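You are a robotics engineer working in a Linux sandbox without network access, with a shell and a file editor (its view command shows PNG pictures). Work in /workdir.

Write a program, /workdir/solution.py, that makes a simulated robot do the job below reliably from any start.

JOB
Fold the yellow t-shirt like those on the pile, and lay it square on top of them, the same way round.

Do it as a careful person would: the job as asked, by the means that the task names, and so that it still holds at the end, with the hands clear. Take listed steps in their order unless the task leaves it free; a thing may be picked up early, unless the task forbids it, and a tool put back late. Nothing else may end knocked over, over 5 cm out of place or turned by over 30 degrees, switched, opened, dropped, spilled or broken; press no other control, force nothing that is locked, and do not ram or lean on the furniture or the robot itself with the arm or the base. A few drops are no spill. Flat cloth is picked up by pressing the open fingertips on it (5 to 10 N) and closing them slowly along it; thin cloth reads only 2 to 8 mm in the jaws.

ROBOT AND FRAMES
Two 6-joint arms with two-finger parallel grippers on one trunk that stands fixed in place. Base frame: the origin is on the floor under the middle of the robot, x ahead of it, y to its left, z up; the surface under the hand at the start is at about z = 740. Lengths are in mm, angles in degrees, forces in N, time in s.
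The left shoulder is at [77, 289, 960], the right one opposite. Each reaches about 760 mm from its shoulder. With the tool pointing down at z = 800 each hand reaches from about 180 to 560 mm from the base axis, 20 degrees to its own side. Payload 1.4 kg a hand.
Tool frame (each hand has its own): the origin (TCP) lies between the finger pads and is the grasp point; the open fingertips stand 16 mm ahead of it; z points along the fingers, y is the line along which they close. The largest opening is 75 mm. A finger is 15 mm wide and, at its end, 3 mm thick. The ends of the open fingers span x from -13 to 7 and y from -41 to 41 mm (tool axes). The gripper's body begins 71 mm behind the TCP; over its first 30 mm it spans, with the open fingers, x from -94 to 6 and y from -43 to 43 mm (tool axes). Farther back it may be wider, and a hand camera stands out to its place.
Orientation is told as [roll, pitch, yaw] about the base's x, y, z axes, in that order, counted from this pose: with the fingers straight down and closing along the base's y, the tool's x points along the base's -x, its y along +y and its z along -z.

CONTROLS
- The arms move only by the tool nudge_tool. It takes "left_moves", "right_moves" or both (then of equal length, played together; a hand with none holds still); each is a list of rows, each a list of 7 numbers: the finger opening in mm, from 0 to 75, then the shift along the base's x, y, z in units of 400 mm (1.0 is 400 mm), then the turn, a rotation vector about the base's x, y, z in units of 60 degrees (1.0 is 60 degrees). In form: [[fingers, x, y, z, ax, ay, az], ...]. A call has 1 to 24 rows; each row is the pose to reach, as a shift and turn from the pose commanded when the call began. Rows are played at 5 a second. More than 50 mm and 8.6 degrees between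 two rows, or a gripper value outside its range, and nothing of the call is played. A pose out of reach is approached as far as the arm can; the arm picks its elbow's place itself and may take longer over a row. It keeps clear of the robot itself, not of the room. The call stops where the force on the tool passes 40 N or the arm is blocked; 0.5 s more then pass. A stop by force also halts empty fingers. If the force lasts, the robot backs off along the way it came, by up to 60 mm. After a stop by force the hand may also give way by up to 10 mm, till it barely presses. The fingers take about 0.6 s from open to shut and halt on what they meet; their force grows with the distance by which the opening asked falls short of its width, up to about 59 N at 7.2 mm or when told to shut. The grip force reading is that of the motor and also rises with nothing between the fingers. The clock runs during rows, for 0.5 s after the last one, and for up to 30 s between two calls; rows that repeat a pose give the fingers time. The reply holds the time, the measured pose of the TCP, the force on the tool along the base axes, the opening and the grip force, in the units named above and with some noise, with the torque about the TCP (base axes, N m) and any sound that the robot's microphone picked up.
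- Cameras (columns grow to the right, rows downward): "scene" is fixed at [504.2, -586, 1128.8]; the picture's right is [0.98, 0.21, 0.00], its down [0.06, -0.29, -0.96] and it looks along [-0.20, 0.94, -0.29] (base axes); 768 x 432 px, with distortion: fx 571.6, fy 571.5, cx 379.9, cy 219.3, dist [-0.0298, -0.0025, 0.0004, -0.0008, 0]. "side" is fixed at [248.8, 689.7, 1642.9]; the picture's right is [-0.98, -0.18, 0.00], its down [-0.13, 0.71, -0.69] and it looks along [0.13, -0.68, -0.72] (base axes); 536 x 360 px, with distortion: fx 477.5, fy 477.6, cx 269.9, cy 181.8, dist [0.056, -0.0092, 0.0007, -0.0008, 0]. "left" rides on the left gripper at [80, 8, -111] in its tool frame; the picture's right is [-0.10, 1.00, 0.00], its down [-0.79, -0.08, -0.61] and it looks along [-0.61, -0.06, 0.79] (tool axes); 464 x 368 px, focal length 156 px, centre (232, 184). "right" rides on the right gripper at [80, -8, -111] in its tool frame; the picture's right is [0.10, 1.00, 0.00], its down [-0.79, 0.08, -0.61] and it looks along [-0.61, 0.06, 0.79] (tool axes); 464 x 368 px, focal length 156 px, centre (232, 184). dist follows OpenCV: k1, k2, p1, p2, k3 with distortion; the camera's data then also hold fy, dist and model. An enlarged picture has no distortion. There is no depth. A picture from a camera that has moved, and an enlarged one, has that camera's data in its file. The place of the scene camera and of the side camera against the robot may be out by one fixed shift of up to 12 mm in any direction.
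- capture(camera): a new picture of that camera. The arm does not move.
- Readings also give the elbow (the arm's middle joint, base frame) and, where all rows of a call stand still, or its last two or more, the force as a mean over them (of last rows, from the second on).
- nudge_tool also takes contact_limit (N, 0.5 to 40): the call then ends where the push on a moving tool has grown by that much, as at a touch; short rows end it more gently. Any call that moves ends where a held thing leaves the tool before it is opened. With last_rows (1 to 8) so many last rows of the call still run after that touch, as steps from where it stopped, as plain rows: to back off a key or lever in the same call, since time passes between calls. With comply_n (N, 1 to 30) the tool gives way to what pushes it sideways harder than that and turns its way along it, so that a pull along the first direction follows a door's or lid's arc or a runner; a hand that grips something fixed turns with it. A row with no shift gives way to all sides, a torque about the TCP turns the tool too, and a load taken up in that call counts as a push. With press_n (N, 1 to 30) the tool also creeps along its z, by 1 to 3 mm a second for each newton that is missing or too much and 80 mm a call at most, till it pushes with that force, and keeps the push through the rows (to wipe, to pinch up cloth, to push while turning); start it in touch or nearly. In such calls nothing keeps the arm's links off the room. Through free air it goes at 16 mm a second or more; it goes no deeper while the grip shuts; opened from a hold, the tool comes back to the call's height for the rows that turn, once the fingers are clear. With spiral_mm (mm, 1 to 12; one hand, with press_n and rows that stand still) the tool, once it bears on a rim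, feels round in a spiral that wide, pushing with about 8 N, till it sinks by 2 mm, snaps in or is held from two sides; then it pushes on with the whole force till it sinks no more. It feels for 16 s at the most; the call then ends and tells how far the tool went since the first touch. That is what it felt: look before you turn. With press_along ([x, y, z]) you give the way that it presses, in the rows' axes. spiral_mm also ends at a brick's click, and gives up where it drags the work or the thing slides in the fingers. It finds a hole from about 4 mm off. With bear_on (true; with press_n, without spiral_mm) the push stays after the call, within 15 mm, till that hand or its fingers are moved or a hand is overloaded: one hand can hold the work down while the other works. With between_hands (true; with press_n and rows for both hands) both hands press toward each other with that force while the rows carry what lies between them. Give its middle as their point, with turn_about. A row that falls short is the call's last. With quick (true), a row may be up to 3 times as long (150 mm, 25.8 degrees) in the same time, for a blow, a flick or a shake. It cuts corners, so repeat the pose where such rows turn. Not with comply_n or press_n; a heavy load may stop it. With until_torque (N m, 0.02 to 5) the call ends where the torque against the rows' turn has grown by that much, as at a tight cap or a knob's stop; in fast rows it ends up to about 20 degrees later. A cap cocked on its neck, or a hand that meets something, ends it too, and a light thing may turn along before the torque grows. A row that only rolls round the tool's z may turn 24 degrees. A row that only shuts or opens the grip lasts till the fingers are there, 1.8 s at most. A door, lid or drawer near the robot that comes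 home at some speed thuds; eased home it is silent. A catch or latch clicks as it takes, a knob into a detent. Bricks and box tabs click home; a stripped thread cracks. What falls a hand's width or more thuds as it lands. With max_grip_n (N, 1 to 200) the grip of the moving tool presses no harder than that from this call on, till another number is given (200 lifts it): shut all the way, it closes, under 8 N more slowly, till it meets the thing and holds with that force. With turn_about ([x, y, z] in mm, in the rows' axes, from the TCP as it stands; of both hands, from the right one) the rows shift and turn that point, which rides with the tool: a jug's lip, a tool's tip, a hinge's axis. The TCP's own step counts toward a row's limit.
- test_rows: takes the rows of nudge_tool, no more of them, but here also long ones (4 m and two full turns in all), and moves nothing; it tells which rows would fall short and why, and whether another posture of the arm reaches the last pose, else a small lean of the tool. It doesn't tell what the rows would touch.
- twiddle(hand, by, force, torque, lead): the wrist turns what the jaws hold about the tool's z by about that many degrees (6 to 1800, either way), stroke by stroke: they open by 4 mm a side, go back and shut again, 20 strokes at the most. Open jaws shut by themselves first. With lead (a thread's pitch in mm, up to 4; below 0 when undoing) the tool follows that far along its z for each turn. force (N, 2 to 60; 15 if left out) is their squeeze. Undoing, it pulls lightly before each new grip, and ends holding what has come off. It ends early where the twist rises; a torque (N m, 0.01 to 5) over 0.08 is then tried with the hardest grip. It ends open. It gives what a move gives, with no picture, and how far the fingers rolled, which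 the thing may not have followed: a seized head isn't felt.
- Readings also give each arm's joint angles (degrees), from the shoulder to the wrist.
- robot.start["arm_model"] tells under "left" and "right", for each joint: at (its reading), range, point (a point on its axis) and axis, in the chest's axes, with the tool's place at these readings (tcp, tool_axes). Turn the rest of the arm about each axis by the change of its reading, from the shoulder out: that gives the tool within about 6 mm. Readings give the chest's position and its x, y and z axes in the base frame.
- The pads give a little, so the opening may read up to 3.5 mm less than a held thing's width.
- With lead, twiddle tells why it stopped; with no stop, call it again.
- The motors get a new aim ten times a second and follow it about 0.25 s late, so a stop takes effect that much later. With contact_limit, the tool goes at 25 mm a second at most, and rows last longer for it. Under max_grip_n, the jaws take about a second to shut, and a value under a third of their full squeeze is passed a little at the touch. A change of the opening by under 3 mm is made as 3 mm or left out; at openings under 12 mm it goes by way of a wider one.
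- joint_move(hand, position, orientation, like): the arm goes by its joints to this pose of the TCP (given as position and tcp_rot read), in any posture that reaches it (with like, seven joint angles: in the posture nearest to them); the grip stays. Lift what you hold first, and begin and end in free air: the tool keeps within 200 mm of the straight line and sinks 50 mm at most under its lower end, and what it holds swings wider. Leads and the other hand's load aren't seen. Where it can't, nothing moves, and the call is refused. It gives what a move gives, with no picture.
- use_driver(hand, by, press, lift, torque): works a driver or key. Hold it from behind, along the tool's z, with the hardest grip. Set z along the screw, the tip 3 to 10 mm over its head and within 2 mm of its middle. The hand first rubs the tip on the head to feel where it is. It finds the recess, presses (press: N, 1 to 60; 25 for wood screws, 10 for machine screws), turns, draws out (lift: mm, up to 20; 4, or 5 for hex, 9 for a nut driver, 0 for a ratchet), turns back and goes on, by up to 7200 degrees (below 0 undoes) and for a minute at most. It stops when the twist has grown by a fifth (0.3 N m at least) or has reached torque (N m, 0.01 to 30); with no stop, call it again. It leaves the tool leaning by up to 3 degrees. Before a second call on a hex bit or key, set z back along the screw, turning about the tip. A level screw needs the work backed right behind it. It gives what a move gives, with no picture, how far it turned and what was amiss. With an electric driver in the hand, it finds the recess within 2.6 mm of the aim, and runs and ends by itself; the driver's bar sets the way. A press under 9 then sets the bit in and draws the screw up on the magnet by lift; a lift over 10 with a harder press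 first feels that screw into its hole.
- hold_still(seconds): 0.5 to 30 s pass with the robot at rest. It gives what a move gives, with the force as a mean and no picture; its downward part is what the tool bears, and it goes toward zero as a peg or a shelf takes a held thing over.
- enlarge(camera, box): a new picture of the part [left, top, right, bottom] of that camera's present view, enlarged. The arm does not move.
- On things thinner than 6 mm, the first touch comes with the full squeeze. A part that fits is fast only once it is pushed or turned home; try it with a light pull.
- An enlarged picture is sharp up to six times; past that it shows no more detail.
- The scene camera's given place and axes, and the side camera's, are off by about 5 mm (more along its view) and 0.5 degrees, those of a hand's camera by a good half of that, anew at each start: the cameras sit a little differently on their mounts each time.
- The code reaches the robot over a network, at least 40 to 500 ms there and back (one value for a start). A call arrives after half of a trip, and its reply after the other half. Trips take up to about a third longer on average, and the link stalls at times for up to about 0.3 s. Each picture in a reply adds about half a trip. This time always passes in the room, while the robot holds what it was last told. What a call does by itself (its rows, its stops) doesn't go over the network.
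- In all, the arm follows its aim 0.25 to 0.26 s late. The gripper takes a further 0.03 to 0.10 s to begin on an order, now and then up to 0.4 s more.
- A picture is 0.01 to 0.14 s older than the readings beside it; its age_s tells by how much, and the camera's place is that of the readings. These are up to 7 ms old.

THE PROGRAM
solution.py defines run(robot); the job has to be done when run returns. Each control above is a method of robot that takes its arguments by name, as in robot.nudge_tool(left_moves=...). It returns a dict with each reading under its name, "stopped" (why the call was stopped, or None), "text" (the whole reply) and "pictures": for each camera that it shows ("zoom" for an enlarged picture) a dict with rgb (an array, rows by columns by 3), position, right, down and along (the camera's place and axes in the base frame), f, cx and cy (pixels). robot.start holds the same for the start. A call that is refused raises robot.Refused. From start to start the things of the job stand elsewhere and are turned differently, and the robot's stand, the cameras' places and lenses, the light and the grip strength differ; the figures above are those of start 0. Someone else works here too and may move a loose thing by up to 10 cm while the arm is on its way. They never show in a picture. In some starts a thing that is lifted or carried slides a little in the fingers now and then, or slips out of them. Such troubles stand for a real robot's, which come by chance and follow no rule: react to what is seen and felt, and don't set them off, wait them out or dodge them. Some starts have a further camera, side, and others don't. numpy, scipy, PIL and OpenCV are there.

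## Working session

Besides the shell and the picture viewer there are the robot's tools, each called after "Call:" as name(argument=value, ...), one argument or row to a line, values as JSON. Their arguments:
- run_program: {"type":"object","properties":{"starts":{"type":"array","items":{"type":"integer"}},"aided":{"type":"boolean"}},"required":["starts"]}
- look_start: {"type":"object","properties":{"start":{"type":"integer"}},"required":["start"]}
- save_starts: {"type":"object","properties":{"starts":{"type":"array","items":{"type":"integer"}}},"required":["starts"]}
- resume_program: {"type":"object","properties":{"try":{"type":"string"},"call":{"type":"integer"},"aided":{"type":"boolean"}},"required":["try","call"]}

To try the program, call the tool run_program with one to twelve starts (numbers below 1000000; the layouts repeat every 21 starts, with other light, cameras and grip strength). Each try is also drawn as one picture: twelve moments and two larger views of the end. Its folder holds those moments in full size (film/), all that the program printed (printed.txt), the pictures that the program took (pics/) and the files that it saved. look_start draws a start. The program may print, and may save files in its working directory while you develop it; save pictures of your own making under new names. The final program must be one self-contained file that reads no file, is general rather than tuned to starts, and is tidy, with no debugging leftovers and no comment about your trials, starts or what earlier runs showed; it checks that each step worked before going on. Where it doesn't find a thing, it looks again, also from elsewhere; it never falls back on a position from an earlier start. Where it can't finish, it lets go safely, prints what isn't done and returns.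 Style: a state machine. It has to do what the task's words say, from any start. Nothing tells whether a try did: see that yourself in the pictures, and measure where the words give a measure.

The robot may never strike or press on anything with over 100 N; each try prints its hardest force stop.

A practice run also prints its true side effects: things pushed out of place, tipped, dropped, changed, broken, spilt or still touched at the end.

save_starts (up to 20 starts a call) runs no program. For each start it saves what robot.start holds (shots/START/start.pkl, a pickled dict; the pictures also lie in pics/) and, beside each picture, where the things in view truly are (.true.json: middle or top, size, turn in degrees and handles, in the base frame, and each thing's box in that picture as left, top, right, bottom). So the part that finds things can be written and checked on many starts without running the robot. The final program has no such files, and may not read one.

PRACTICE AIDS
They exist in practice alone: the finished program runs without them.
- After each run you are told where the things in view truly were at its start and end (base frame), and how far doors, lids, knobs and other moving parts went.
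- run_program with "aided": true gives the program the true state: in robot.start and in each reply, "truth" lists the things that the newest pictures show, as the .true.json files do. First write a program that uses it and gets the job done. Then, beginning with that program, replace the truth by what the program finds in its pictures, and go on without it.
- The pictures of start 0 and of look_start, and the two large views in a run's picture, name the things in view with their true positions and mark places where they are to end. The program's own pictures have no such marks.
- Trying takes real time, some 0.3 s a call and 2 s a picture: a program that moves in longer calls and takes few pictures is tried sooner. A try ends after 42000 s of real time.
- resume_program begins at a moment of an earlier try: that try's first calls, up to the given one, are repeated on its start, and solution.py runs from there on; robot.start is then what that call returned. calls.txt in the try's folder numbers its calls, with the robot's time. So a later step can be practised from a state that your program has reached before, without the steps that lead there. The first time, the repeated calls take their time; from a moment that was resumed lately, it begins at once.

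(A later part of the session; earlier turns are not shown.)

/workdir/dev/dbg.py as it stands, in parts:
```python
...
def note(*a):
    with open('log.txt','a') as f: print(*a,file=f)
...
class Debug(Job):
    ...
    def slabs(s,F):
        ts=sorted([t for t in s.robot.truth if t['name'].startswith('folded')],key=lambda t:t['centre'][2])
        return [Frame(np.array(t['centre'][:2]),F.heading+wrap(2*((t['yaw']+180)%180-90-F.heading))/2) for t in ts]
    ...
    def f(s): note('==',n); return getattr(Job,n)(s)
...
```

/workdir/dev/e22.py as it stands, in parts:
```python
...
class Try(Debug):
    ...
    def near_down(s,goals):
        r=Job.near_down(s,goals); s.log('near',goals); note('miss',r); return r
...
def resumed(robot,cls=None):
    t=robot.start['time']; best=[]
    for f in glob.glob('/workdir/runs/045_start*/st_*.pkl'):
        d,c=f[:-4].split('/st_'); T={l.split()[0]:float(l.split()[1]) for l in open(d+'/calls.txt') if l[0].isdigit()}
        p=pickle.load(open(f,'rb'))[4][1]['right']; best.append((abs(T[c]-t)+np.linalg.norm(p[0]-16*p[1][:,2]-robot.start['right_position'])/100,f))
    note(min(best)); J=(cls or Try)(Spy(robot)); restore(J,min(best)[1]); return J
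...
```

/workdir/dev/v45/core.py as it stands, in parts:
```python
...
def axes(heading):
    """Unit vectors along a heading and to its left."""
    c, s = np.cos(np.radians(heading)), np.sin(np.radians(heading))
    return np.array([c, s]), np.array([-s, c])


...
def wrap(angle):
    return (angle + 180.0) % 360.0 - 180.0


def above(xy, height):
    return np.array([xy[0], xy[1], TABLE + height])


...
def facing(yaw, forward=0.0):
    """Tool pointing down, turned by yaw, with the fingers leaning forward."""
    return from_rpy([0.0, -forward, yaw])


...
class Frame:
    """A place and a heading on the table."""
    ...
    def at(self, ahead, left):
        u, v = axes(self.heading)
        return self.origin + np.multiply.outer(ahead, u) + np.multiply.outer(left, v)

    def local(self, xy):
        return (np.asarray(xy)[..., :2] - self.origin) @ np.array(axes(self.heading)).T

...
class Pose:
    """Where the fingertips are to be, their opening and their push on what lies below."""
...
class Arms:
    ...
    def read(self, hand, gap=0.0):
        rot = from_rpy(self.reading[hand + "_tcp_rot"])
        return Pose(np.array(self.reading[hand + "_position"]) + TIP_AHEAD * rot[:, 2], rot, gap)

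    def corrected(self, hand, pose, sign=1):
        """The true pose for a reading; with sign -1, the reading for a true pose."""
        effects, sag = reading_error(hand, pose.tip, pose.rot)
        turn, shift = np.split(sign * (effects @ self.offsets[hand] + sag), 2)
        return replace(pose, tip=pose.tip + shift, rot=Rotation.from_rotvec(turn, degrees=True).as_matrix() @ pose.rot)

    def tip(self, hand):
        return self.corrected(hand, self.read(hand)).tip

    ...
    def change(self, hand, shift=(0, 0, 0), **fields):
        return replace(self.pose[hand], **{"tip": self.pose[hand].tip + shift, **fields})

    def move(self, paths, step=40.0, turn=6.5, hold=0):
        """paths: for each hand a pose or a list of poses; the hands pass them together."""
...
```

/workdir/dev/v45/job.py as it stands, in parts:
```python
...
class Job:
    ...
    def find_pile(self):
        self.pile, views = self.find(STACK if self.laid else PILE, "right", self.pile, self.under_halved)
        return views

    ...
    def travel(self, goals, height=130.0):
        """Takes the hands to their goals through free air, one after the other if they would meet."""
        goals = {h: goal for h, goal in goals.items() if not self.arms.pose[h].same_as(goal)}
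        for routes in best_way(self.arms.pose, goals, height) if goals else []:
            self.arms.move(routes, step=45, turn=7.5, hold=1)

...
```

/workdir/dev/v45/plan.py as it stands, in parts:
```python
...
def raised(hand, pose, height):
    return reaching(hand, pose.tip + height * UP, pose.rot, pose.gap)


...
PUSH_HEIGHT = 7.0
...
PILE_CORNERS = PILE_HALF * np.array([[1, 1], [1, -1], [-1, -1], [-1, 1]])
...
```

```bash
cd /workdir; cat runs/046_start52511/log.txt; cat runs/046_start52511/calls.txt | tail -9
```

```text
(np.float64(0.07173358116722527), '/workdir/runs/045_start52511/st_65.pkl')
- start #65 t=182.5 w1446 | r [ 399. -207.  996.] e[-3. -2. -4.] F[7. 2. 3.] g74.8
== return_pile
see pile #66 (426 -198 -60) 0.83 0.80 moved (-1 -0 -1) true (-4 -4 -4) (-0 -4 -2)
push push_round 315/90/32 1.6s
- near #68 t=190.7 w11 | r [456. -26. 772.] e[-2.  1. -1.] F[-9. -7.  1.] g74.8
miss {'right': array([ 1., -1.,  1.])}
see pile #72 (415 -295 -33) 0.81 0.85 moved (-7 -12 -5) true (-12 -0 -6) (-6 -5 -3)
64 179.5 s capture
65 182.5 s nudge_tool
66 182.6 s capture
67 189.1 s nudge_tool
68 190.7 s nudge_tool
69 194.0 s nudge_tool
70 195.4 s nudge_tool
71 200.4 s nudge_tool
72 200.5 s capture
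```

```bash
cd /workdir; cat > dev/e23.py <<'E'
def run(robot):
    note(robot.start['text'][:2500]); note({k:v for k,v in robot.start.items() if k not in ('text','pictures','arm_model')})
    for c in ('right','scene','side'):
        try: robot.capture(camera=c)
        except robot.Refused: pass
    note(robot.hold_still(seconds=1)['text'][:1500])
E
dev/mk.sh dev/core.py dev/see.py dev/plan.py dev/job.py dev/dbg.py dev/e18.py dev/e22.py dev/e23.py
```

```text
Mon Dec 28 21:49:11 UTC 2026
```

Call:
resume_program(
  try="045_start52511",
  call=69,
  aided=true,
)

```text
start 52511: the program ran to its end; ended at 194 s after 4 calls; force stops 1, the hardest at 40 N; side effects: tee pile was pushed out of place; picture: runs/047_start52511/film.png
truly, at the start (base frame, mm): yellow t-shirt middle [507.0, 160.0, 742.0], its own corners (two of the hem, then the upper outer ends) [[230.0, 227.0, 742.0], [355.0, -81.0, 742.0], [708.0, -30.0, 742.0], [518.0, 437.0, 742.0]], the middle of its top edge [695.0, 237.0, 742.0], 100% lying open; folded yellow t-shirt middle [539.0, -257.0, 771.0], turned -78.0 degrees; folded yellow t-shirt middle [538.0, -248.0, 750.0], turned -81.0 degrees
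truly, at the end (base frame, mm): yellow t-shirt middle [420.0, -188.0, 792.0], its own corners (two of the hem, then the upper outer ends) [[443.0, -258.0, 783.0], [429.0, -286.0, 783.0], [471.0, -199.0, 791.0], [382.0, -227.0, 783.0]], the middle of its top edge [474.0, -292.0, 783.0], 29% lying open; folded yellow t-shirt middle [420.0, -197.0, 750.0], turned -154.0 degrees; folded yellow t-shirt middle [422.0, -200.0, 771.0], turned -152.0 degrees
```

```bash
cd /workdir; cat runs/047_start52511/log.txt; ls runs/047_start52511/pics | tail
```

```text
time: 192.3
left_position: [329.5, 332.3, 999.4]
left_tcp_rot: [-0.2, -1.6, -0.1]
left_ft_force: [0.4, -0.1, -0.1]
left_moment: [-0.01, 0.0, -0.02]
left_finger_gap: 75.0
left_grip_force: 0.1
left_joint angles: [-6.1, 8.1, 0.0, 91.3, 79.1, 89.6, -6.1]
left_elbow: [116.9, 306.0, 1221.1]
right_position: [443.3, -42.0, 761.9]
right_tcp_rot: [-0.8, -4.8, 76.6]
right_ft_force: [-6.5, -6.1, 0.0]
right_moment: [-0.01, -0.02, 0.0]
right_finger_gap: 74.8
right_grip_force: 0.2
right_joint angles: [36.6, 58.0, 0.0, 67.8, 50.0, 87.6, -39.9]
right_elbow: [256.0, -155.0, 1100.0]
right joints allow a turn about the tool's z of: [160.0, -70.0]
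chest position: [-0.1, -0.0, 960.1]
chest axes: [[1.0, 0.0, 0.0], [0.0, 1.0, 0.0], [0.0, 0.0, 1.0]]
stops so far: 1, the hardest at 40 N
stopped in row 4 (right hand): the force on the tool passed its limit at 40 N (the readings are from after the stop); the commanded pose is now the measured one
{'stopped': 'stopped in row 4 (right hand): the force on the tool passed its limit at 40 N (the readings are from after the stop); the commanded pose is now the measured one', 'time': 192.3, 'left_position': [329.5, 332.3, 999.4], 'left_tcp_rot': [-0.2, -1.6, -0.1], 'left_ft_force': [0.4, -0.1, -0.1], 'left_moment': [-0.01, 0.0, -0.02], 'left_finger_gap': 75.0, 'left_grip_force': 0.1, 'left_joint angles': [-6.1, 8.1, 0.0, 91.3, 79.1, 89.6, -6.1], 'left_elbow': [116.9, 306.0, 1221.1], 'right_position': [443.3, -42.0, 761.9], 'right_tcp_rot': [-0.8, -4.8, 76.6], 'right_ft_force': [-6.5, -6.1, 0.0], 'right_moment': [-0.01, -0.02, 0.0], 'right_finger_gap': 74.8, 'right_grip_force': 0.2, 'right_joint angles': [36.6, 58.0, 0.0, 67.8, 50.0, 87.6, -39.9], 'right_elbow': [256.0, -155.0, 1100.0], "right joints allow a turn about the tool's z of": [160.0, -70.0], 'chest position': [-0.1, -0.0, 960.1], 'chest axes': [[1.0, 0.0, 0.0], [0.0, 1.0, 0.0], [0.0, 0.0, 1.0]], 'stops so far': '1, the hardest at 40 N', 'stopped in row 4 (right hand)': 'the force on the tool passed its limit at 40 N (the readings are from after the stop); the commanded pose is now the measured one', 'truth': [{'name': 'yellow t-shirt', 'centre': [420.0, -188.0, 792.0], 'corners': [[387.0, -318.0, 790.0], [551.0, -246.0, 794.0], [458.0, -61.0, 803.0], [292.0, -150.0, 791.0]], 'top_z': 815.0, 'own_corners': [[443.0, -258.0, 783.0], [429.0, -286.0, 783.0], [471.0, -199.0, 791.0], [382.0, -227.0, 783.0]], 'lies_open': 0.29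, 'neck': [474.0, -292.0, 783.0]}, {'name': 'folded yellow t-shirt', 'centre': [420.0, -197.0, 750.0], 'size': [189.0, 229.0, 21.0], 'yaw': -154.0, 'tilt': 0, 'foot_top_z': [738.0, 762.0]}, {'name': 'folded yellow t-shirt', 'centre': [422.0, -200.0, 771.0], 'size': [189.0, 229.0, 21.0], 'yaw': -152.0, 'tilt': 0, 'foot_top_z': [761.0, 782.0]}]}
time: 194.2
left_position: [329.5, 332.3, 999.4]
left_tcp_rot: [-0.2, -1.6, -0.1]
left_ft_force: [-0.3, 0.1, -0.3]
left_mean force: [0.16, -0.04, -0.09]
left_moment: [0.02, 0.04, -0.01]
left_finger_gap: 75.0
left_grip_force: 0.1
left_joint angles: [-6.1, 8.1, 0.0, 91.3, 79.1, 89.6, -6.1]
left_elbow: [116.9, 306.0, 1221.1]
right_position: [443.3, -41.4, 762.0]
right_tcp_rot: [-0.9, -4.8, 76.6]
right_ft_force: [-6.1, -5.7, -0.2]
right_mean force: [-6.45, -5.76, 0.46]
right_moment: [0.01, -0.05, -0.01]
right_finger_gap: 74.8
right_grip_force: 0.1
right_joint angles: [36.6, 58.1, 0.0, 67.7, 50.0, 87.6, -39.9]
right_elbow: [256.0, -154.1, 1100.1]
chest position: [-0.1, -0.0, 960.1]
chest axes: [[1.0, 0.0, 0.0], [0.0, 1.0, 0.0], [0.0, 0.0, 1.0]]
stops so far: 1, the hardest at 40 N
094_right.json
094_right.png
095_scene.json
095_scene.png
096_side.json
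096_side.png
```

```bash
cd /workdir; cat > dev/e24.py <<'E'
def corner(J,tag,dz=0,side=0,early=0,lean=4,prof=((56,9.3),(0,0),(-11,0),(-22,0)),step=20):
    J.find_pile(); P=J.pile; before=J.slabs(P); F=Frame(P.origin,P.heading+315); c=F.local(P.at(*PILE_CORNERS.T)); a,l=c[c[:,0].argmin()]
    path=[Pose(above(F.at(a+30-b+early,l+side),PUSH_HEIGHT+dz+h),facing(F.heading+180,lean),75.) for b,h in prof]
    J.travel({'right':raised('right',path[0],85)}); miss=J.near_down({'right':path[0]})['right']
    path=[replace(p,tip=p.tip+miss*(k<2)) for k,p in enumerate(path)]; A=J.arms; stop=''
    try: A.move({'right':path},step=step,turn=6)
    except Halted as e: stop=str(e)[:20]
    e=A.tip('right')-path[-1].tip; r=A.corrected('right',A.read('right')).rot; f=np.array(A.reading['right_ft_force']); u,v=axes(F.heading)
    J.robot.capture(camera='right'); after=J.slabs(P)
    note('T',tag,'dz',dz,'side',side,'early',early,'lean',lean,stop,'err along %.0f left %.0f z %.1f'%(e[:2]@u,e[:2]@v,e[2]),'lean now %.1f'%np.degrees(np.arcsin(-r[:2,2]@u)),'F %.0f %.0f %.0f'%(f[:2]@u,f[:2]@v,f[2]),'grip',A.reading['right_grip_force'],'moved',*['(%.0f %.0f %.0f)'%(*(F.local(y.origin)-F.local(x.origin)),wrap(y.heading-x.heading)) for x,y in zip(before,after)])
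    b=A.change('right',np.r_[-22*u,4]); A.move({'right':[b,raised('right',b,85)]},step=30)
def run(robot):
    J=resumed(robot)
    for kw in TRIALS: corner(J,'',**kw)
E
echo 'TRIALS=[dict(dz=-2),dict(early=8),dict(side=8),dict(side=-8),dict(dz=-4),dict()]' > dev/e25.py
dev/mk.sh dev/core.py dev/see.py dev/plan.py dev/job.py dev/dbg.py dev/e18.py dev/e22.py dev/e24.py dev/e25.py
```

```text
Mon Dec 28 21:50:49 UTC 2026
```

Call:
resume_program(
  try="045_start52511",
  call=65,
  aided=true,
)

```text
start 52511: the program ran to its end; ended at 256 s after 41 calls; force stops 0; side effects: tee pile was pushed out of place; picture: runs/048_start52511/film.png
truly, at the start (base frame, mm): yellow t-shirt middle [507.0, 160.0, 742.0], its own corners (two of the hem, then the upper outer ends) [[230.0, 227.0, 742.0], [355.0, -81.0, 742.0], [708.0, -30.0, 742.0], [518.0, 437.0, 742.0]], the middle of its top edge [695.0, 237.0, 742.0], 100% lying open; folded yellow t-shirt middle [539.0, -257.0, 771.0], turned -78.0 degrees; folded yellow t-shirt middle [538.0, -248.0, 750.0], turned -81.0 degrees
truly, at the end (base frame, mm): yellow t-shirt middle [379.0, -318.0, 792.0], its own corners (two of the hem, then the upper outer ends) [[401.0, -388.0, 783.0], [388.0, -416.0, 783.0], [430.0, -330.0, 791.0], [341.0, -358.0, 783.0]], the middle of its top edge [433.0, -423.0, 783.0], 29% lying open; folded yellow t-shirt middle [381.0, -331.0, 771.0], turned -152.0 degrees; folded yellow t-shirt middle [379.0, -329.0, 750.0], turned -155.0 degrees
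```

```bash
cd /workdir; cat runs/048_start52511/log.txt
```

```text
(np.float64(0.07173358116722527), '/workdir/runs/045_start52511/st_65.pkl')
see pile #66 (427 -199 -60) 0.83 0.81 moved (1 -0 -0) true (-5 -4 -4) (-2 -4 -2)
- near #68 t=188.3 w9 | r [456. -26. 770.] e[-1.  2. -1.] F[-9. -7.  1.] g74.8
miss {'right': array([ 1., -2.,  1.])}
T  dz -2 side 0 early 0 lean 4  err along -2 left -4 z -5.8 lean now 4.4 F -8 5 -3 grip 0.5 moved (20 -3 -2) (21 -4 -1)
see pile #73 (419 -220 -61) 0.82 0.78 moved (14 -17 -1) true (-6 -4 -5) (-3 -5 -2)
- near #75 t=201.2 w39 | r [447. -58. 770.] e[-4. -1. -3.] F[-0.  0.  3.] g74.8
miss {'right': array([3., 1., 2.])}
T  dz 0 side 0 early 8 lean 4  err along -6 left -4 z -4.4 lean now 4.7 F -7 3 -3 grip 0.3 moved (27 -2 -1) (26 -3 -2)
see pile #80 (409 -244 -62) 0.82 0.77 moved (17 -20 -1) true (-5 -4 -5) (-4 -5 -3)
- near #82 t=214.1 w44 | r [451. -78. 771.] e[-4. -2. -2.] F[1. 1. 3.] g74.8
miss {'right': array([3., 2., 1.])}
T  dz 0 side 8 early 0 lean 4  err along 0 left -6 z -5.1 lean now 4.2 F -6 5 -3 grip 0.0 moved (22 6 3) (23 8 4)
see pile #87 (410 -267 -59) 0.80 0.77 moved (21 -10 4) true (-7 -5 -5) (-4 -5 -2)
- near #89 t=226.9 w42 | r [426. -94. 768.] e[-3. -1. -4.] F[ 0. -0.  2.] g74.8
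miss {'right': array([3., 1., 3.])}
T  dz 0 side -8 early 0 lean 4  err along -1 left -4 z -3.2 lean now 4.5 F -5 5 -3 grip 0.1 moved (30 -4 0) (29 -4 -1)
see pile #94 (400 -295 -59) 0.82 0.79 moved (18 -23 -0) true (-7 -6 -5) (-5 -6 -3)
- near #96 t=239.9 w36 | r [ 425. -123.  764.] e[-4. -1. -4.] F[-1.  0.  3.] g74.8
miss {'right': array([3., 0., 3.])}
T  dz -4 side 0 early 0 lean 4  err along -7 left -2 z -2.9 lean now 5.3 F -6 3 -1 grip 0.1 moved (15 1 1) (16 1 1)
see pile #101 (397 -311 -58) 0.83 0.77 moved (12 -11 1) true (-8 -6 -5) (-4 -6 -3)
- near #103 t=253.0 w41 | r [ 419. -139.  769.] e[-4. -0. -3.] F[1. 1. 2.] g74.8
miss {'right': array([3., 0., 2.])}
T  dz 0 side 0 early 0 lean 4  err along -1 left -5 z -3.3 lean now 4.5 F -5 4 -2 grip 0.6 moved (23 -4 -2) (22 -4 -1)
```

```bash
cd /workdir; for d in runs/0*_start*; do r=${d#runs/}; r=${r%%_*}; echo "$r $(grep -h -E '^(PUSH_HEIGHT|PUSH_LEAN)' $d/solution.py 2>/dev/null | cut -c1-22 | tr '\n' ' ')"; done | uniq | tr '\n' ';'; echo; grep -h -A0 "^STOP" runs/02[5-9]_*/log.txt runs/03[0-5]_*/log.txt | cut -c1-420 | head -30; grep -l "^STOP" runs/0[23]*/log.txt
```

```text
002 ;004 ;005 ;006 ;007 ;008 ;009 ;010 ;011 ;012 ;013 ;014 ;015 PUSH_HEIGHT = 14.0 ;016 PUSH_HEIGHT = 14.0 ;017 PUSH_HEIGHT = 14.0 ;018 PUSH_HEIGHT = 14.0 ;019 PUSH_HEIGHT = 14.0 ;020 PUSH_HEIGHT = 14.0 ;021 PUSH_HEIGHT = 14.0 ;022 PUSH_HEIGHT = 14.0 ;023 PUSH_HEIGHT = 14.0 ;024 PUSH_HEIGHT = 14.0 ;025 PUSH_HEIGHT = 14.0 ;026 PUSH_HEIGHT = 14.0 ;027 PUSH_HEIGHT = 14.0 ;028 PUSH_HEIGHT = 14.0 ;029 PUSH_HEIGHT = 14.0 ;030 PUSH_HEIGHT = 14.0 ;031 PUSH_HEIGHT = 9.0 ;032 PUSH_HEIGHT = 5.0 PUSH_LEAN = 6.0  # tra ;033 PUSH_HEIGHT = 7.0 PUSH_LEAN = 4.0  # tra ;034 PUSH_HEIGHT = 7.0 PUSH_LEAN = 4.0  # tra ;035 PUSH_HEIGHT = 7.0 PUSH_LEAN = 4.0  # tra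 ;036 PUSH_HEIGHT = 7.0 PUSH_LEAN = 4.0  # tra ;037 PUSH_HEIGHT = 7.0 PUSH_LEAN = 4.0  # tra ;038 PUSH_HEIGHT = 7.0 PUSH_LEAN = 4.0  # tra ;039 PUSH_HEIGHT = 7.0 PUSH_LEAN = 4.0  # tra ;040 PUSH_HEIGHT = 7.0 PUSH_LEAN = 4.0  # tra ;041 PUSH_HEIGHT = 7.0 PUSH_LEAN = 4.0  # tra ;042 PUSH_HEIGHT = 7.0 PUSH_LEAN = 4.0  # tra ;043 PUSH_HEIGHT = 7.0 PUSH_LEAN = 4.0  # tra ;044 PUSH_HEIGHT = 7.0 PUSH_LEAN = 4.0  # tra ;045 PUSH_HEIGHT = 7.0 PUSH_LEAN = 4.0  # tra ;046 PUSH_HEIGHT = 7.0 PUSH_LEAN = 4.0  # tra ;047 PUSH_HEIGHT = 7.0 PUSH_LEAN = 4.0  # tra ;048 PUSH_HEIGHT = 7.0 PUSH_LEAN = 4.0  # tra ;
STOP 21 ["right hand out of reach, approached as far as the arm can: row 23 (row 23: the arm would meet the robot's body; short by 7.0 mm and 1.0 degrees)", "left joints allow a turn about the tool's z of: [140.0, -90.0]", "right joints allow a turn about the tool's z of: [0.0, -100.0]"] ('left', [521.6, 358.8, 764.3], [13.9, 2.0, -2.5], [-12.6, 63.9, 0.0, 57.3, 57.5, 81.2, 24.7]) ('right', [279.1, 184.2, 778.4], [-4
--
STOP 22 ["right hand out of reach, approached as far as the arm can: row 1 (row 1: the arm would meet the robot's body; short by 28.0 mm and 3.0 degrees)", "left joints allow a turn about the tool's z of: [140.0, -90.0]", "right joints allow a turn about the tool's z of: [0.0, -100.0]"] ('left', [519.9, 376.8, 778.4], [12.3, 1.2, -1.2], [-14.2, 60.2, 0.0, 60.6, 55.6, 82.5, 22.6]) ('right', [280.2, 188.6, 779.6], [-3.
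--
STOP 24 ["right hand out of reach, approached as far as the arm can: row 1 (row 1: the arm would meet the robot's body; short by 23.0 mm and 1.0 degrees)", "left joints allow a turn about the tool's z of: [140.0, -100.0]", "right joints allow a turn about the tool's z of: [0.0, -100.0]"] ('left', [525.9, 382.9, 801.7], [0.4, 0.0, -2.3], [-14.4, 57.2, 0.0, 60.5, 56.1, 83.3, 21.8]) ('right', [279.1, 190.1, 779.8], [-3.
--
STOP 25 ["right hand out of reach, approached as far as the arm can: row 1 (row 1: the arm would meet the robot's body; short by 44.0 mm and 1.0 degrees)", "left joints allow a turn about the tool's z of: [140.0, -100.0]", "right joints allow a turn about the tool's z of: [0.0, -100.0]"] ('left', [532.4, 384.7, 848.3], [-1.3, -0.3, -2.3], [-14.4, 53.6, 0.0, 56.4, 61.3, 83.3, 21.7]) ('right', [279.1, 190.2, 779.7], [-
--
STOP 27 ["right hand out of reach, approached as far as the arm can: row 1 (row 1: the arm would meet the robot's body; short by 22.0 mm and 1.0 degrees)", "left joints allow a turn about the tool's z of: [140.0, -100.0]", "right joints allow a turn about the tool's z of: [0.0, -80.0]"] ('left', [530.0, 389.2, 870.1], [0.5, -1.2, -3.7], [-14.9, 52.5, 0.0, 53.6, 65.1, 83.3, 20.9]) ('right', [279.0, 190.6, 777.6], [-2.
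--
STOP 28 ["right hand out of reach, approached as far as the arm can: row 1 (row 1: the arm would meet the robot's body; short by 45.0 mm and 1.0 degrees)", "left joints allow a turn about the tool's z of: [140.0, -100.0]", "right joints allow a turn about the tool's z of: [0.0, -80.0]"] ('left', [530.4, 390.1, 884.1], [0.3, -0.6, -3.3], [-15.0, 51.9, 0.0, 51.4, 67.4, 83.3, 20.8]) ('right', [278.9, 190.7, 777.6], [-1.
--
STOP 30 ["right hand out of reach, approached as far as the arm can: row 1 (row 1: the arm would meet the robot's body; short by 22.0 mm and 1.0 degrees)", "right joints allow a turn about the tool's z of: [0.0, -80.0]"] ('right', [278.7, 190.7, 777.4], [-1.6, -5.1, 2.3], [65.7, 60.0, 0.0, 61.0, 38.9, 97.0, 31.7]) 4
--
STOP 31 ["right hand out of reach, approached as far as the arm can: row 1 (row 1: the arm would meet the robot's body; short by 44.0 mm and 1.0 degrees)", "left joints allow a turn about the tool's z of: [140.0, -100.0]", "right joints allow a turn about the tool's z of: [0.0, -80.0]"] ('left', [529.7, 390.0, 891.3], [-0.4, -0.8, -2.9], [-15.0, 51.8, 0.0, 49.9, 69.1, 83.3, 20.8]) ('right', [278.7, 190.8, 777.4], [-1
--
STOP 33 ["right hand out of reach, approached as far as the arm can: row 1 (row 1: the arm would meet the robot's body; short by 22.0 mm and 1.0 degrees)", "right joints allow a turn about the tool's z of: [0.0, -80.0]"] ('right', [278.4, 190.9, 777.2], [-1.6, -4.1, 2.7], [65.7, 60.0, 0.0, 61.0, 38.9, 97.0, 31.7]) 4
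--
STOP 35 ["right hand out of reach, approached as far as the arm can: row 1 (row 1: the arm would meet the robot's body; short by 22.0 mm and 1.0 degrees)", "right joints allow a turn about the tool's z of: [0.0, -80.0]"] ('right', [278.3, 191.0, 777.1], [-1.5, -3.7, 2.4], [65.7, 60.0, 0.0, 61.0, 38.9, 97.0, 31.7]) 4
--
STOP 36 ["right hand out of reach, approached as far as the arm can: row 1 (row 1: the arm would meet the robot's body; short by 44.0 mm and 1.0 degrees)", "left joints allow a turn about the tool's z of: [140.0, -100.0]", "right joints allow a turn about the tool's z of: [0.0, -80.0]"] ('left', [529.2, 390.2, 892.6], [-0.9, -1.0, -3.8], [-15.1, 51.7, 0.0, 49.7, 69.4, 83.3, 20.8]) ('right', [278.2, 191.0, 777.0], [-1
--
STOP 38 ["right hand out of reach, approached as far as the arm can: row 1 (row 1: the arm would meet the robot's body; short by 22.0 mm and 1.0 degrees)", "right joints allow a turn about the tool's z of: [0.0, -80.0]"] ('right', [278.1, 191.1, 776.9], [-1.6, -3.0, 2.7], [65.7, 60.0, 0.0, 61.0, 38.9, 96.9, 31.7]) 4
--
STOP 39 ["right hand out of reach, approached as far as the arm can: row 1 (row 1: the arm would meet the robot's body; short by 45.0 mm and 1.0 degrees)", "left joints allow a turn about the tool's z of: [140.0, -100.0]", "right joints allow a turn about the tool's z of: [0.0, -80.0]"] ('left', [529.8, 390.9, 893.6], [-0.8, -0.7, -2.9], [-15.1, 51.7, 0.0, 49.6, 69.4, 83.3, 20.8]) ('right', [278.1, 191.1, 776.8], [-1
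--
STOP 41 ["right hand out of reach, approached as far as the arm can: row 1 (row 1: the arm would meet the robot's body; short by 22.0 mm and 1.0 degrees)", "right joints allow a turn about the tool's z of: [0.0, -80.0]"] ('right', [278.0, 191.2, 776.7], [-1.6, -4.5, 2.3], [65.8, 60.1, 0.0, 61.0, 38.9, 96.9, 31.7]) 4
--
STOP 269 ["right joints allow a turn about the tool's z of: [190.0, -50.0]", 'stops so far: 1, the hardest at 40 N', 'stopped in row 5 (right hand): the force on the tool passed its limit at 40 N (the readings are from after the stop); the commanded pose is now the measured one'] ('right', [420.3, -49.1, 765.1], [-5.7, -9.4, 2.5], [44.3, 61.0, 0.0, 65.8, 61.8, 101.0, -68.3]) 5
runs/023_start0/log.txt
runs/023_start4/log.txt
runs/026_start5/log.txt
runs/031_start2108/log.txt
```

```bash
cd /workdir; for r in 028 030 031 032; do echo "##### $r"; grep -h -A14 "def pose(self, t" $(ls -d runs/${r}_start*|head -1)/solution.py | sed -n 8,15p; for d in runs/${r}_start*; do echo -n "${d##*start}: "; awk '/== return_pile/{f=1} f' $d/log.txt | grep -E "^push|^see pile|^STOP|^END" | sed -E 's/see pile.*true/ /; s/push push_(home|round)//; s/ [0-9.]+s$//' | cut -c1-60 | tr '\n' ' '; echo; done; done
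```

```text
##### 028
        else:
            tip = above(side.at(ahead - 5 - back, np.clip(-100 * self.turn / self.chord, -35, 35)), PUSH_HEIGHT)
        poses = (Pose(tip, facing(side.heading + 180, -lean), 75.0) for lean in (12, 6, 0, -5) + (-10, -15) * (back > 0))
        return next((p for p in poses if clear({"right": p}, room=5)), None)

    def path(self, near_edge, steps):
        """Poses from before the touch to after it; None if the hand or the pile cannot go that way."""
        if min(self.frame(t).at(*PILE_CORNERS.T)[:, 0].min() for t in (0.35, 0.7, 1)) < near_edge:
0: 
2: 
20: 
3: 
9: 
##### 030
        else:
            tip = above(side.at(ahead - 5 - back, np.clip(-100 * self.turn / self.chord, -35, 35)), PUSH_HEIGHT)
        poses = (Pose(tip, facing(side.heading + 180, -lean), 75.0) for lean in (12, 6, 0, -5) + (-10, -15) * (back > 0))
        return next((p for p in poses if usable("right", p)), None)

    def path(self, near_edge, steps):
        """Poses from before the touch to after it; None if the hand or the pile cannot go that way."""
        if min(self.frame(t).at(*PILE_CORNERS.T)[:, 0].min() for t in (0.35, 0.7, 1)) < near_edge:
2108: 
##### 031
        else:
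            tip = above(side.at(ahead - 5 - back, np.clip(-100 * self.turn / self.chord, -35, 35)), PUSH_HEIGHT)
        poses = (Pose(tip, facing(side.heading + 180, -lean), 75.0) for lean in (12, 8, 4, 0, -5) + (-10, -15) * (back > 0))
        return next((p for p in poses if usable("right", p)), None)

    def path(self, near_edge, steps):
        """Poses from before the touch to after it; None if the hand or the pile cannot go that way."""
        if min(self.frame(t).at(*PILE_CORNERS.T)[:, 0].min() for t in (0.35, 0.7, 1)) < near_edge:
2108: 
##### 032
        else:
            tip = above(side.at(ahead - 8 - back, np.clip(-100 * self.turn / self.chord, -35, 35)), PUSH_HEIGHT)
        poses = (Pose(tip, facing(side.heading + 180, lean), 75.0) for lean in (PUSH_LEAN,) + (10, 15) * (back > 0))
        return next((p for p in poses if usable("right", p)), None)

    def path(self, near_edge, steps):
        """Poses from before the touch to after it; None if the hand or the pile cannot go that way."""
        if min(self.frame(t).at(*PILE_CORNERS.T)[:, 0].min() for t in (0.35, 0.7, 1)) < near_edge:
2108: 
```

```bash
cd /workdir; for r in 023 025 026 028 030 031 032 033 035; do echo "##### $r"; for d in runs/${r}_start*; do echo -n "${d##*start}: "; awk '/^ON /{f=1} f' $d/log.txt | grep -E "^push|^see pile|^STOP|^END" | sed -E 's/see pile.*true/ /; s/push push_(home|round)//; s/ [0-9.]+s$//' | cut -c1-60 | tr '\n' ' ' | cut -c1-420; echo; done; done 2>/dev/null | grep -v ': $'
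```

```text
##### 023
##### 025
##### 026
##### 028
##### 030
##### 031
##### 032
##### 033
4200:   (-13 2 2) (-9 3 3)  315/140/48   (4 3 1) (3 4 2)  270/70/24   (4 15 -1) (1 9 1) END (8 18 -12) (4 12 -10) 

4209:   (-7 3 -2) (-5 2 1)  0/50/24   (-11 6 -1) (-5 3 1)  270/90/40   (-1 -1 -1) (-1 2 3) END (-15 -26 -13) (-15 -23 -9) 

4210:   (-12 4 -1) (-7 4 1)  315/160/40   (-0 7 -1) (4 2 1)  270/70/32   (3 8 -1) (1 2 1) END (5 23 -7) (2 17 -5) 

4211:   (-16 -3 0) (-13 -4 2)  315/80/24  315/80/24   (-15 3 -0) (-10 -2 2)  90/240/72   (-15 -15 2) (-10 -7 4)  270/240/-24   (-10 5 4) (-11 0 4) END (-25 15 -6) (-27 10 -6) 

4212:   (-12 -3 0) (-8 -3 2)  0/20/8   (-14 -2 0) (-10 -3 1)  315/90/32   (-8 2 0) (-4 -5 2) END (-7 -7 -1) (-3 -14 1) 

4213:   (4 2 -1) (5 -2 1)  315/80/0   (-0 4 -1) (1 -0 2)  315/180/40   (-5 10 -2) (1 5 -0) END (-16 12 -7) (-11 7 -5) 

4214:   (-1 3 -0) (2 3 2)  315/150/48   (-1 5 -2) (2 1 -0)  90/50/24   (7 -1 -5) (6 -4 -1)  270/90/0   (9 7 -4) (7 4 -0) END (3 19 -6) (0 16 -2) 

4215:   (-15 2 0) (-12 2 2)  315/200/32   (-3 12 -1) (3 6 1)  90/120/56   (-3 -6 -1) (0 0 2)  270/190/-16   (8 10 -3) (5 4 -3) END (14 26 -12) (9 20 -12) 

4216:   (-8 1 0) (-6 -2 3)  270/110/24   (-14 1 -1) (-9 1 2)  315/50/16   (-9 6 -2) (-4 1 1) END (-7 11 -3) (-2 6 -0) 

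4217:   (-18 2 -1) (-15 -0 1)  315/140/48   (-1 5 -1) (1 3 2)  315/30/-8   (-2 8 0) (1 4 2) END (-3 15 4) (-0 12 6) 

4218:   (-17 -6 0) (-13 -5 2)  315/150/32   (-7 -2 0) (-2 -6 2)  270/100/24   (-3 -4 -0) (-2 -5 3) END (9 15 -12) (10 14 -9) 

4220:   (-1 6 1) (3 5 3)  315/170/48   (3 6 -3) (6 0 -1)  315/30/0   (3 7 -1) (7 2 1) END (-2 -11 -18) (-1 -17 -16) 

##### 035
6301:   (-2 7 -0) (1 7 2)  315/200/32   (-6 12 -1) (-0 8 1)  90/130/56   (3 -1 -1) (3 0 3)  270/170/0   (8 9 -3) (7 5 1) END (-2 18 -9) (-3 14 -5) 

6302:   (-2 1 -1) (2 1 1)  270/210/80   (8 7 -5) (5 1 -1)  90/40/0   (6 3 -6) (2 -3 -2) END (-1 13 -13) (-5 7 -9) 

6303:   (-4 -4 -3) (0 -4 -1)  180/20/8   (5 -5 -6) (3 -3 -0)  270/150/72   (8 -1 -13) (-3 -5 -5) END (0 21 -10) (-11 16 -2) 

6304:   (-9 -4 -2) (-6 -4 -0)  180/70/16   (-7 -3 -2) (-1 -4 0)  270/170/80   (-3 4 -3) (-4 3 -1) END (-14 3 -13) (-16 3 -11) 

6305:   (7 -0 -2) (9 -3 1)  315/200/48   (-4 5 -4) (-0 -2 -2)  90/170/0   (-1 -10 -2) (3 -8 -1)  315/150/0   (-0 -6 1) (4 -2 2) END (-6 11 -0) (-2 15 1) 

6306:   (-9 -1 -0) (-4 -1 2)  270/160/72   (3 5 -2) (-0 -0 2)  180/30/8   (6 4 -3) (1 -1 1) END (12 19 -13) (7 15 -9) 

6307:   (-4 6 -3) (0 5 -1)  315/110/32   (-6 11 -3) (-1 7 -0) END (-7 2 -10) (-2 -3 -7) 

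6308:   (-3 0 -0) (0 -0 2)  315/180/48   (-1 5 1) (1 3 3)  90/50/16   (2 -2 -0) (3 -2 2) END (-3 1 -8) (-2 1 -6) 

6309:   (-4 3 -1) (0 2 0)  0/50/16   (-10 8 0) (-4 5 1)  270/90/40   (-1 4 -1) (-0 7 0)  315/30/0   (1 3 -1) (1 7 0)  90/50/8   (1 -1 -3) (0 2 1) END (-2 -3 -9) (-3 -0 -5) 

6312:   (-0 -1 -1) (3 -1 1)  315/140/48   (-5 1 -2) (-2 -4 -0)  90/30/-8   (-5 -8 -3) (-1 -8 -1) END (-16 -2 -2) (-12 -3 -0) 

6313:   (4 7 1) (5 4 3)  315/200/24   (-6 4 -2) (-0 2 1)  315/50/16   (-5 5 -3) (1 1 0) END (-31 8 -15) (-26 3 -12) 

6319:   (-6 5 -2) (-3 4 1)  315/200/48   (-0 14 -1) (4 7 2)  90/90/32   (8 5 -2) (6 -0 2)  270/140/0   (9 10 -2) (7 5 1) END (7 28 -10) (4 23 -7) 
```

```bash
cd /workdir; echo 'TRIALS=[dict(dz=-7),dict(dz=-5,early=6),dict(dz=5),dict(dz=9),dict(dz=13),dict(dz=17)]' > dev/e25.py
dev/mk.sh dev/core.py dev/see.py dev/plan.py dev/job.py dev/dbg.py dev/e18.py dev/e22.py dev/e24.py dev/e25.py
```

```text
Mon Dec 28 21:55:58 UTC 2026
```

Call:
resume_program(
  try="045_start52511",
  call=65,
  aided=true,
)

```text
start 52511: the program ran to its end; ended at 256 s after 41 calls; force stops 0; side effects: tee pile was pushed out of place; picture: runs/049_start52511/film.png
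truly, at the start (base frame, mm): yellow t-shirt middle [507.0, 160.0, 742.0], its own corners (two of the hem, then the upper outer ends) [[230.0, 227.0, 742.0], [355.0, -81.0, 742.0], [708.0, -30.0, 742.0], [518.0, 437.0, 742.0]], the middle of its top edge [695.0, 237.0, 742.0], 100% lying open; folded yellow t-shirt middle [539.0, -257.0, 771.0], turned -78.0 degrees; folded yellow t-shirt middle [538.0, -248.0, 750.0], turned -81.0 degrees
truly, at the end (base frame, mm): yellow t-shirt middle [378.0, -277.0, 792.0], its own corners (two of the hem, then the upper outer ends) [[391.0, -349.0, 783.0], [374.0, -376.0, 783.0], [426.0, -295.0, 791.0], [335.0, -311.0, 783.0]], the middle of its top edge [418.0, -388.0, 783.0], 29% lying open; folded yellow t-shirt middle [378.0, -289.0, 771.0], turned -159.0 degrees; folded yellow t-shirt middle [381.0, -288.0, 750.0], turned -162.0 degrees
```

```bash
cd /workdir; grep -v "^miss\|^- near" runs/049_start52511/log.txt | cut -c1-600
```

```text
(np.float64(0.07173358116722527), '/workdir/runs/045_start52511/st_65.pkl')
see pile #66 (427 -199 -60) 0.83 0.81 moved (1 -0 -0) true (-5 -4 -4) (-2 -4 -2)
T  dz -7 side 0 early 0 lean 4  err along -15 left -2 z -0.8 lean now 6.9 F -9 5 -2 grip 0.7 moved (8 -1 -1) (8 -1 -1)
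see pile #73 (421 -208 -62) 0.82 0.81 moved (5 -9 -2) true (-5 -2 -3) (-1 -2 -1)
T  dz -5 side 0 early 6 lean 4  err along -11 left -1 z -2.8 lean now 5.7 F -8 3 -2 grip 0.4 moved (20 -1 -3) (20 -4 -2)
see pile #80 (415 -226 -63) 0.81 0.86 moved (13 -14 -2) true (-4 -3 -5) (-2 -4 -2)
T  dz 5 side 0 early 0 lean 4  err along -0 left -4 z -4.1 lean now 4.2 F -6 5 -3 grip 0.1 moved (23 -2 -1) (23 -3 -2)
see pile #87 (406 -248 -64) 0.83 0.80 moved (15 -18 -1) true (-5 -3 -5) (-3 -4 -3)
T  dz 9 side 0 early 0 lean 4  err along -4 left -2 z -0.0 lean now 5.0 F -6 5 -1 grip 0.1 moved (16 -2 -4) (17 -5 -3)
see pile #94 (396 -262 -68) 0.81 0.78 moved (8 -14 -4) true (-3 -1 -5) (-3 -6 -2)
T  dz 13 side 0 early 0 lean 4  err along -2 left -2 z -3.3 lean now 4.4 F -6 3 -1 grip 0.2 moved (16 -1 1) (16 -1 0)
see pile #101 (388 -276 -68) 0.82 0.82 moved (11 -13 -0) true (-3 -0 -4) (-3 -4 -2)
T  dz 17 side 0 early 0 lean 4  err along -0 left -4 z -2.8 lean now 4.5 F -7 3 -1 grip 0.5 moved (15 -0 0) (15 1 1)
```

```bash
cd /workdir; dev/mk.sh dev/core.py dev/see.py dev/plan.py dev/job.py dev/dbg.py dev/e18.py dev/e22.py dev/e23.py
```

```text
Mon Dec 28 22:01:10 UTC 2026
```

Call:
resume_program(
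  try="045_start52511",
  call=87,
  aided=true,
)

```text
start 52511: the program ran to its end; ended at 244 s after 4 calls; force stops 1, the hardest at 40 N; side effects: tee pile was pushed out of place; picture: runs/050_start52511/film.png
truly, at the start (base frame, mm): yellow t-shirt middle [507.0, 160.0, 742.0], its own corners (two of the hem, then the upper outer ends) [[230.0, 227.0, 742.0], [355.0, -81.0, 742.0], [708.0, -30.0, 742.0], [518.0, 437.0, 742.0]], the middle of its top edge [695.0, 237.0, 742.0], 100% lying open; folded yellow t-shirt middle [539.0, -257.0, 771.0], turned -78.0 degrees; folded yellow t-shirt middle [538.0, -248.0, 750.0], turned -81.0 degrees
truly, at the end (base frame, mm): yellow t-shirt middle [421.0, -155.0, 792.0], its own corners (two of the hem, then the upper outer ends) [[495.0, -157.0, 783.0], [517.0, -179.0, 783.0], [449.0, -111.0, 791.0], [445.0, -204.0, 783.0]], the middle of its top edge [538.0, -139.0, 783.0], 29% lying open; folded yellow t-shirt middle [434.0, -159.0, 771.0], turned -82.0 degrees; folded yellow t-shirt middle [436.0, -158.0, 750.0], turned -85.0 degrees
```

Call:
resume_program(
  try="045_start52508",
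  call=50,
  aided=true,
)

```text
start 52508: the program ran to its end; ended at 107 s after 4 calls; force stops 0; side effects: tee pile was pushed out of place; kid tee is still touched; picture: runs/051_start52508/film.png
truly, at the start (base frame, mm): yellow t-shirt middle [501.0, 146.0, 742.0], its own corners (two of the hem, then the upper outer ends) [[250.0, 281.0, 742.0], [293.0, -49.0, 742.0], [647.0, -90.0, 743.0], [582.0, 411.0, 743.0]], the middle of its top edge [702.0, 172.0, 742.0], 100% lying open; folded yellow t-shirt middle [453.0, -330.0, 771.0], turned -88.0 degrees; folded yellow t-shirt middle [451.0, -327.0, 750.0], turned -91.0 degrees
truly, at the end (base frame, mm): yellow t-shirt middle [497.0, 178.0, 748.0], its own corners (two of the hem, then the upper outer ends) [[637.0, 234.0, 741.0], [421.0, 54.0, 742.0], [367.0, 51.0, 741.0], [678.0, 312.0, 741.0]], the middle of its top edge [569.0, 91.0, 742.0], 49% lying open; folded yellow t-shirt middle [440.0, -199.0, 750.0], turned -155.0 degrees; folded yellow t-shirt middle [442.0, -202.0, 771.0], turned -153.0 degrees
```

```bash
cd /workdir; head -24 runs/050_start52511/log.txt | cut -c1-400; head -24 runs/051_start52508/log.txt | cut -c1-400; ls runs/051_start52508/pics | tail -7
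```

```text
time: 242.5
left_position: [329.5, 332.4, 999.5]
left_tcp_rot: [-0.2, -1.6, -0.1]
left_ft_force: [0.4, -0.1, 0.0]
left_moment: [-0.01, 0.0, -0.02]
left_finger_gap: 75.0
left_grip_force: 0.1
left_joint angles: [-6.1, 8.0, 0.0, 91.3, 79.1, 89.6, -6.1]
left_elbow: [116.9, 306.0, 1221.1]
right_position: [275.9, -50.2, 805.4]
right_tcp_rot: [-1.1, -3.4, 148.1]
right_ft_force: [0.8, -0.6, 2.4]
right_moment: [-0.15, 0.01, -0.06]
right_finger_gap: 74.8
right_grip_force: 0.2
right_joint angles: [55.1, 23.0, 0.0, 118.7, 37.4, 86.6, -93.0]
right_elbow: [131.0, -199.0, 1203.0]
right hand out of reach, approached as far as the arm can: row 3 (row 3: the arm would meet the robot's body; short by 4.0 mm and 0.0 degrees)
right joints allow a turn about the tool's z of: [220.0, -20.0]
chest position: [-0.1, -0.0, 960.1]
chest axes: [[1.0, 0.0, 0.0], [0.0, 1.0, 0.0], [0.0, 0.0, 1.0]]
stops so far: 1, the hardest at 40 N
{'stopped': None, 'time': 242.5, 'left_position': [329.5, 332.4, 999.5], 'left_tcp_rot': [-0.2, -1.6, -0.1], 'left_ft_force': [0.4, -0.1, 0.0], 'left_moment': [-0.01, 0.0, -0.02], 'left_finger_gap': 75.0, 'left_grip_force': 0.1, 'left_joint angles': [-6.1, 8.0, 0.0, 91.3, 79.1, 89.6, -6.1], 'left_elbow': [116.9, 306.0, 1221.1], 'right_position': [275.9, -50.2, 805.4], 'right_tcp_rot': [-1.1, -3.4,
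time: 244.4
time: 105.2
left_position: [374.7, 179.9, 761.5]
left_tcp_rot: [-3.1, -37.1, -41.0]
left_ft_force: [-2.9, 0.1, 4.5]
left_moment: [0.04, 0.13, 0.04]
left_finger_gap: 5.7
left_grip_force: 38.3
left_joint angles: [14.6, 22.3, 0.0, 143.0, -18.2, 71.6, -22.0]
left_elbow: [176.0, 270.1, 1204.1]
right_position: [480.7, 66.9, 758.6]
right_tcp_rot: [-3.1, -40.4, 109.5]
right_ft_force: [-0.5, 0.4, 3.9]
right_moment: [-0.08, 0.07, -0.04]
right_finger_gap: 3.6
right_grip_force: 13.3
right_joint angles: [33.9, 68.3, 0.0, 52.2, 43.8, 52.2, -69.0]
right_elbow: [280.1, -152.0, 1058.0]
left joints allow a turn about the tool's z of: [100.0, -150.0]
right joints allow a turn about the tool's z of: [40.0, -40.0]
chest position: [-0.1, -0.2, 960.2]
chest axes: [[1.0, 0.0, 0.0001], [0.0, 1.0, 0.0], [-0.0001, 0.0, 1.0]]
{'stopped': None, 'time': 105.2, 'left_position': [374.7, 179.9, 761.5], 'left_tcp_rot': [-3.1, -37.1, -41.0], 'left_ft_force': [-2.9, 0.1, 4.5], 'left_moment': [0.04, 0.13, 0.04], 'left_finger_gap': 5.7, 'left_grip_force': 38.3, 'left_joint angles': [14.6, 22.3, 0.0, 143.0, -18.2, 71.6, -22.0], 'left_elbow': [176.0, 270.1, 1204.1], 'right_position': [480.7, 66.9, 758.6], 'right_tcp_rot': [-3.1, -
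time: 107.1
left_position: [374.9, 179.8, 761.6]
066_right.json
066_right.png
067_scene.json
067_scene.png
068_side.json
068_side.png
```

Call:
resume_program(
  try="045_start52508",
  call=56,
  aided=true,
)

```text
start 52508: the program ran to its end; ended at 120 s after 4 calls; force stops 0; side effects: tee pile was pushed out of place; kid tee is still touched; picture: runs/052_start52508/film.png
truly, at the start (base frame, mm): yellow t-shirt middle [501.0, 146.0, 742.0], its own corners (two of the hem, then the upper outer ends) [[250.0, 281.0, 742.0], [293.0, -49.0, 742.0], [647.0, -90.0, 743.0], [582.0, 411.0, 743.0]], the middle of its top edge [702.0, 172.0, 742.0], 100% lying open; folded yellow t-shirt middle [453.0, -330.0, 771.0], turned -88.0 degrees; folded yellow t-shirt middle [451.0, -327.0, 750.0], turned -91.0 degrees
truly, at the end (base frame, mm): yellow t-shirt middle [496.0, 171.0, 748.0], its own corners (two of the hem, then the upper outer ends) [[636.0, 216.0, 741.0], [433.0, 56.0, 741.0], [378.0, 46.0, 741.0], [685.0, 292.0, 741.0]], the middle of its top edge [545.0, 75.0, 742.0], 47% lying open; folded yellow t-shirt middle [440.0, -199.0, 750.0], turned -155.0 degrees; folded yellow t-shirt middle [442.0, -202.0, 771.0], turned -153.0 degrees
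```

Call:
resume_program(
  try="045_start52508",
  call=58,
  aided=true,
)

```text
start 52508: the program ran to its end; ended at 128 s after 4 calls; force stops 0; side effects: tee pile was pushed out of place; kid tee is still touched; picture: runs/053_start52508/film.png
truly, at the start (base frame, mm): yellow t-shirt middle [501.0, 146.0, 742.0], its own corners (two of the hem, then the upper outer ends) [[250.0, 281.0, 742.0], [293.0, -49.0, 742.0], [647.0, -90.0, 743.0], [582.0, 411.0, 743.0]], the middle of its top edge [702.0, 172.0, 742.0], 100% lying open; folded yellow t-shirt middle [453.0, -330.0, 771.0], turned -88.0 degrees; folded yellow t-shirt middle [451.0, -327.0, 750.0], turned -91.0 degrees
truly, at the end (base frame, mm): yellow t-shirt middle [428.0, -132.0, 1033.0], its own corners (two of the hem, then the upper outer ends) [[452.0, -207.0, 902.0], [466.0, -211.0, 1086.0], [422.0, -197.0, 1021.0], [483.0, -112.0, 842.0]], the middle of its top edge [469.0, -215.0, 1071.0], 12% lying open; folded yellow t-shirt middle [442.0, -202.0, 771.0], turned -153.0 degrees; folded yellow t-shirt middle [440.0, -199.0, 750.0], turned -155.0 degrees
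```

Call:
resume_program(
  try="045_start52508",
  call=60,
  aided=true,
)

```text
start 52508: the program ran to its end; ended at 137 s after 4 calls; force stops 0; side effects: tee pile was pushed out of place; kid tee is still touched; picture: runs/054_start52508/film.png
truly, at the start (base frame, mm): yellow t-shirt middle [501.0, 146.0, 742.0], its own corners (two of the hem, then the upper outer ends) [[250.0, 281.0, 742.0], [293.0, -49.0, 742.0], [647.0, -90.0, 743.0], [582.0, 411.0, 743.0]], the middle of its top edge [702.0, 172.0, 742.0], 100% lying open; folded yellow t-shirt middle [453.0, -330.0, 771.0], turned -88.0 degrees; folded yellow t-shirt middle [451.0, -327.0, 750.0], turned -91.0 degrees
truly, at the end (base frame, mm): yellow t-shirt middle [427.0, -189.0, 800.0], its own corners (two of the hem, then the upper outer ends) [[482.0, -264.0, 783.0], [430.0, -289.0, 789.0], [458.0, -231.0, 791.0], [423.0, -179.0, 783.0]], the middle of its top edge [475.0, -278.0, 787.0], 24% lying open; folded yellow t-shirt middle [442.0, -202.0, 771.0], turned -153.0 degrees; folded yellow t-shirt middle [440.0, -199.0, 750.0], turned -155.0 degrees
```

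Call:
resume_program(
  try="045_start52508",
  call=63,
  aided=true,
)

```text
start 52508: the program ran to its end; ended at 150 s after 4 calls; force stops 0; side effects: tee pile was pushed out of place; kid tee is still touched; picture: runs/055_start52508/film.png
truly, at the start (base frame, mm): yellow t-shirt middle [501.0, 146.0, 742.0], its own corners (two of the hem, then the upper outer ends) [[250.0, 281.0, 742.0], [293.0, -49.0, 742.0], [647.0, -90.0, 743.0], [582.0, 411.0, 743.0]], the middle of its top edge [702.0, 172.0, 742.0], 100% lying open; folded yellow t-shirt middle [453.0, -330.0, 771.0], turned -88.0 degrees; folded yellow t-shirt middle [451.0, -327.0, 750.0], turned -91.0 degrees
truly, at the end (base frame, mm): yellow t-shirt middle [427.0, -189.0, 800.0], its own corners (two of the hem, then the upper outer ends) [[471.0, -266.0, 783.0], [440.0, -288.0, 791.0], [473.0, -228.0, 798.0], [434.0, -179.0, 783.0]], the middle of its top edge [472.0, -275.0, 789.0], 23% lying open; folded yellow t-shirt middle [442.0, -202.0, 771.0], turned -153.0 degrees; folded yellow t-shirt middle [440.0, -199.0, 750.0], turned -155.0 degrees
```

Call:
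resume_program(
  try="045_start52508",
  call=65,
  aided=true,
)

```text
start 52508: the program ran to its end; ended at 157 s after 4 calls; force stops 0; side effects: tee pile was pushed out of place; picture: runs/056_start52508/film.png
truly, at the start (base frame, mm): yellow t-shirt middle [501.0, 146.0, 742.0], its own corners (two of the hem, then the upper outer ends) [[250.0, 281.0, 742.0], [293.0, -49.0, 742.0], [647.0, -90.0, 743.0], [582.0, 411.0, 743.0]], the middle of its top edge [702.0, 172.0, 742.0], 100% lying open; folded yellow t-shirt middle [453.0, -330.0, 771.0], turned -88.0 degrees; folded yellow t-shirt middle [451.0, -327.0, 750.0], turned -91.0 degrees
truly, at the end (base frame, mm): yellow t-shirt middle [427.0, -189.0, 799.0], its own corners (two of the hem, then the upper outer ends) [[471.0, -266.0, 783.0], [439.0, -288.0, 791.0], [475.0, -228.0, 799.0], [434.0, -179.0, 783.0]], the middle of its top edge [473.0, -273.0, 786.0], 25% lying open; folded yellow t-shirt middle [442.0, -202.0, 771.0], turned -153.0 degrees; folded yellow t-shirt middle [440.0, -199.0, 750.0], turned -155.0 degrees
```

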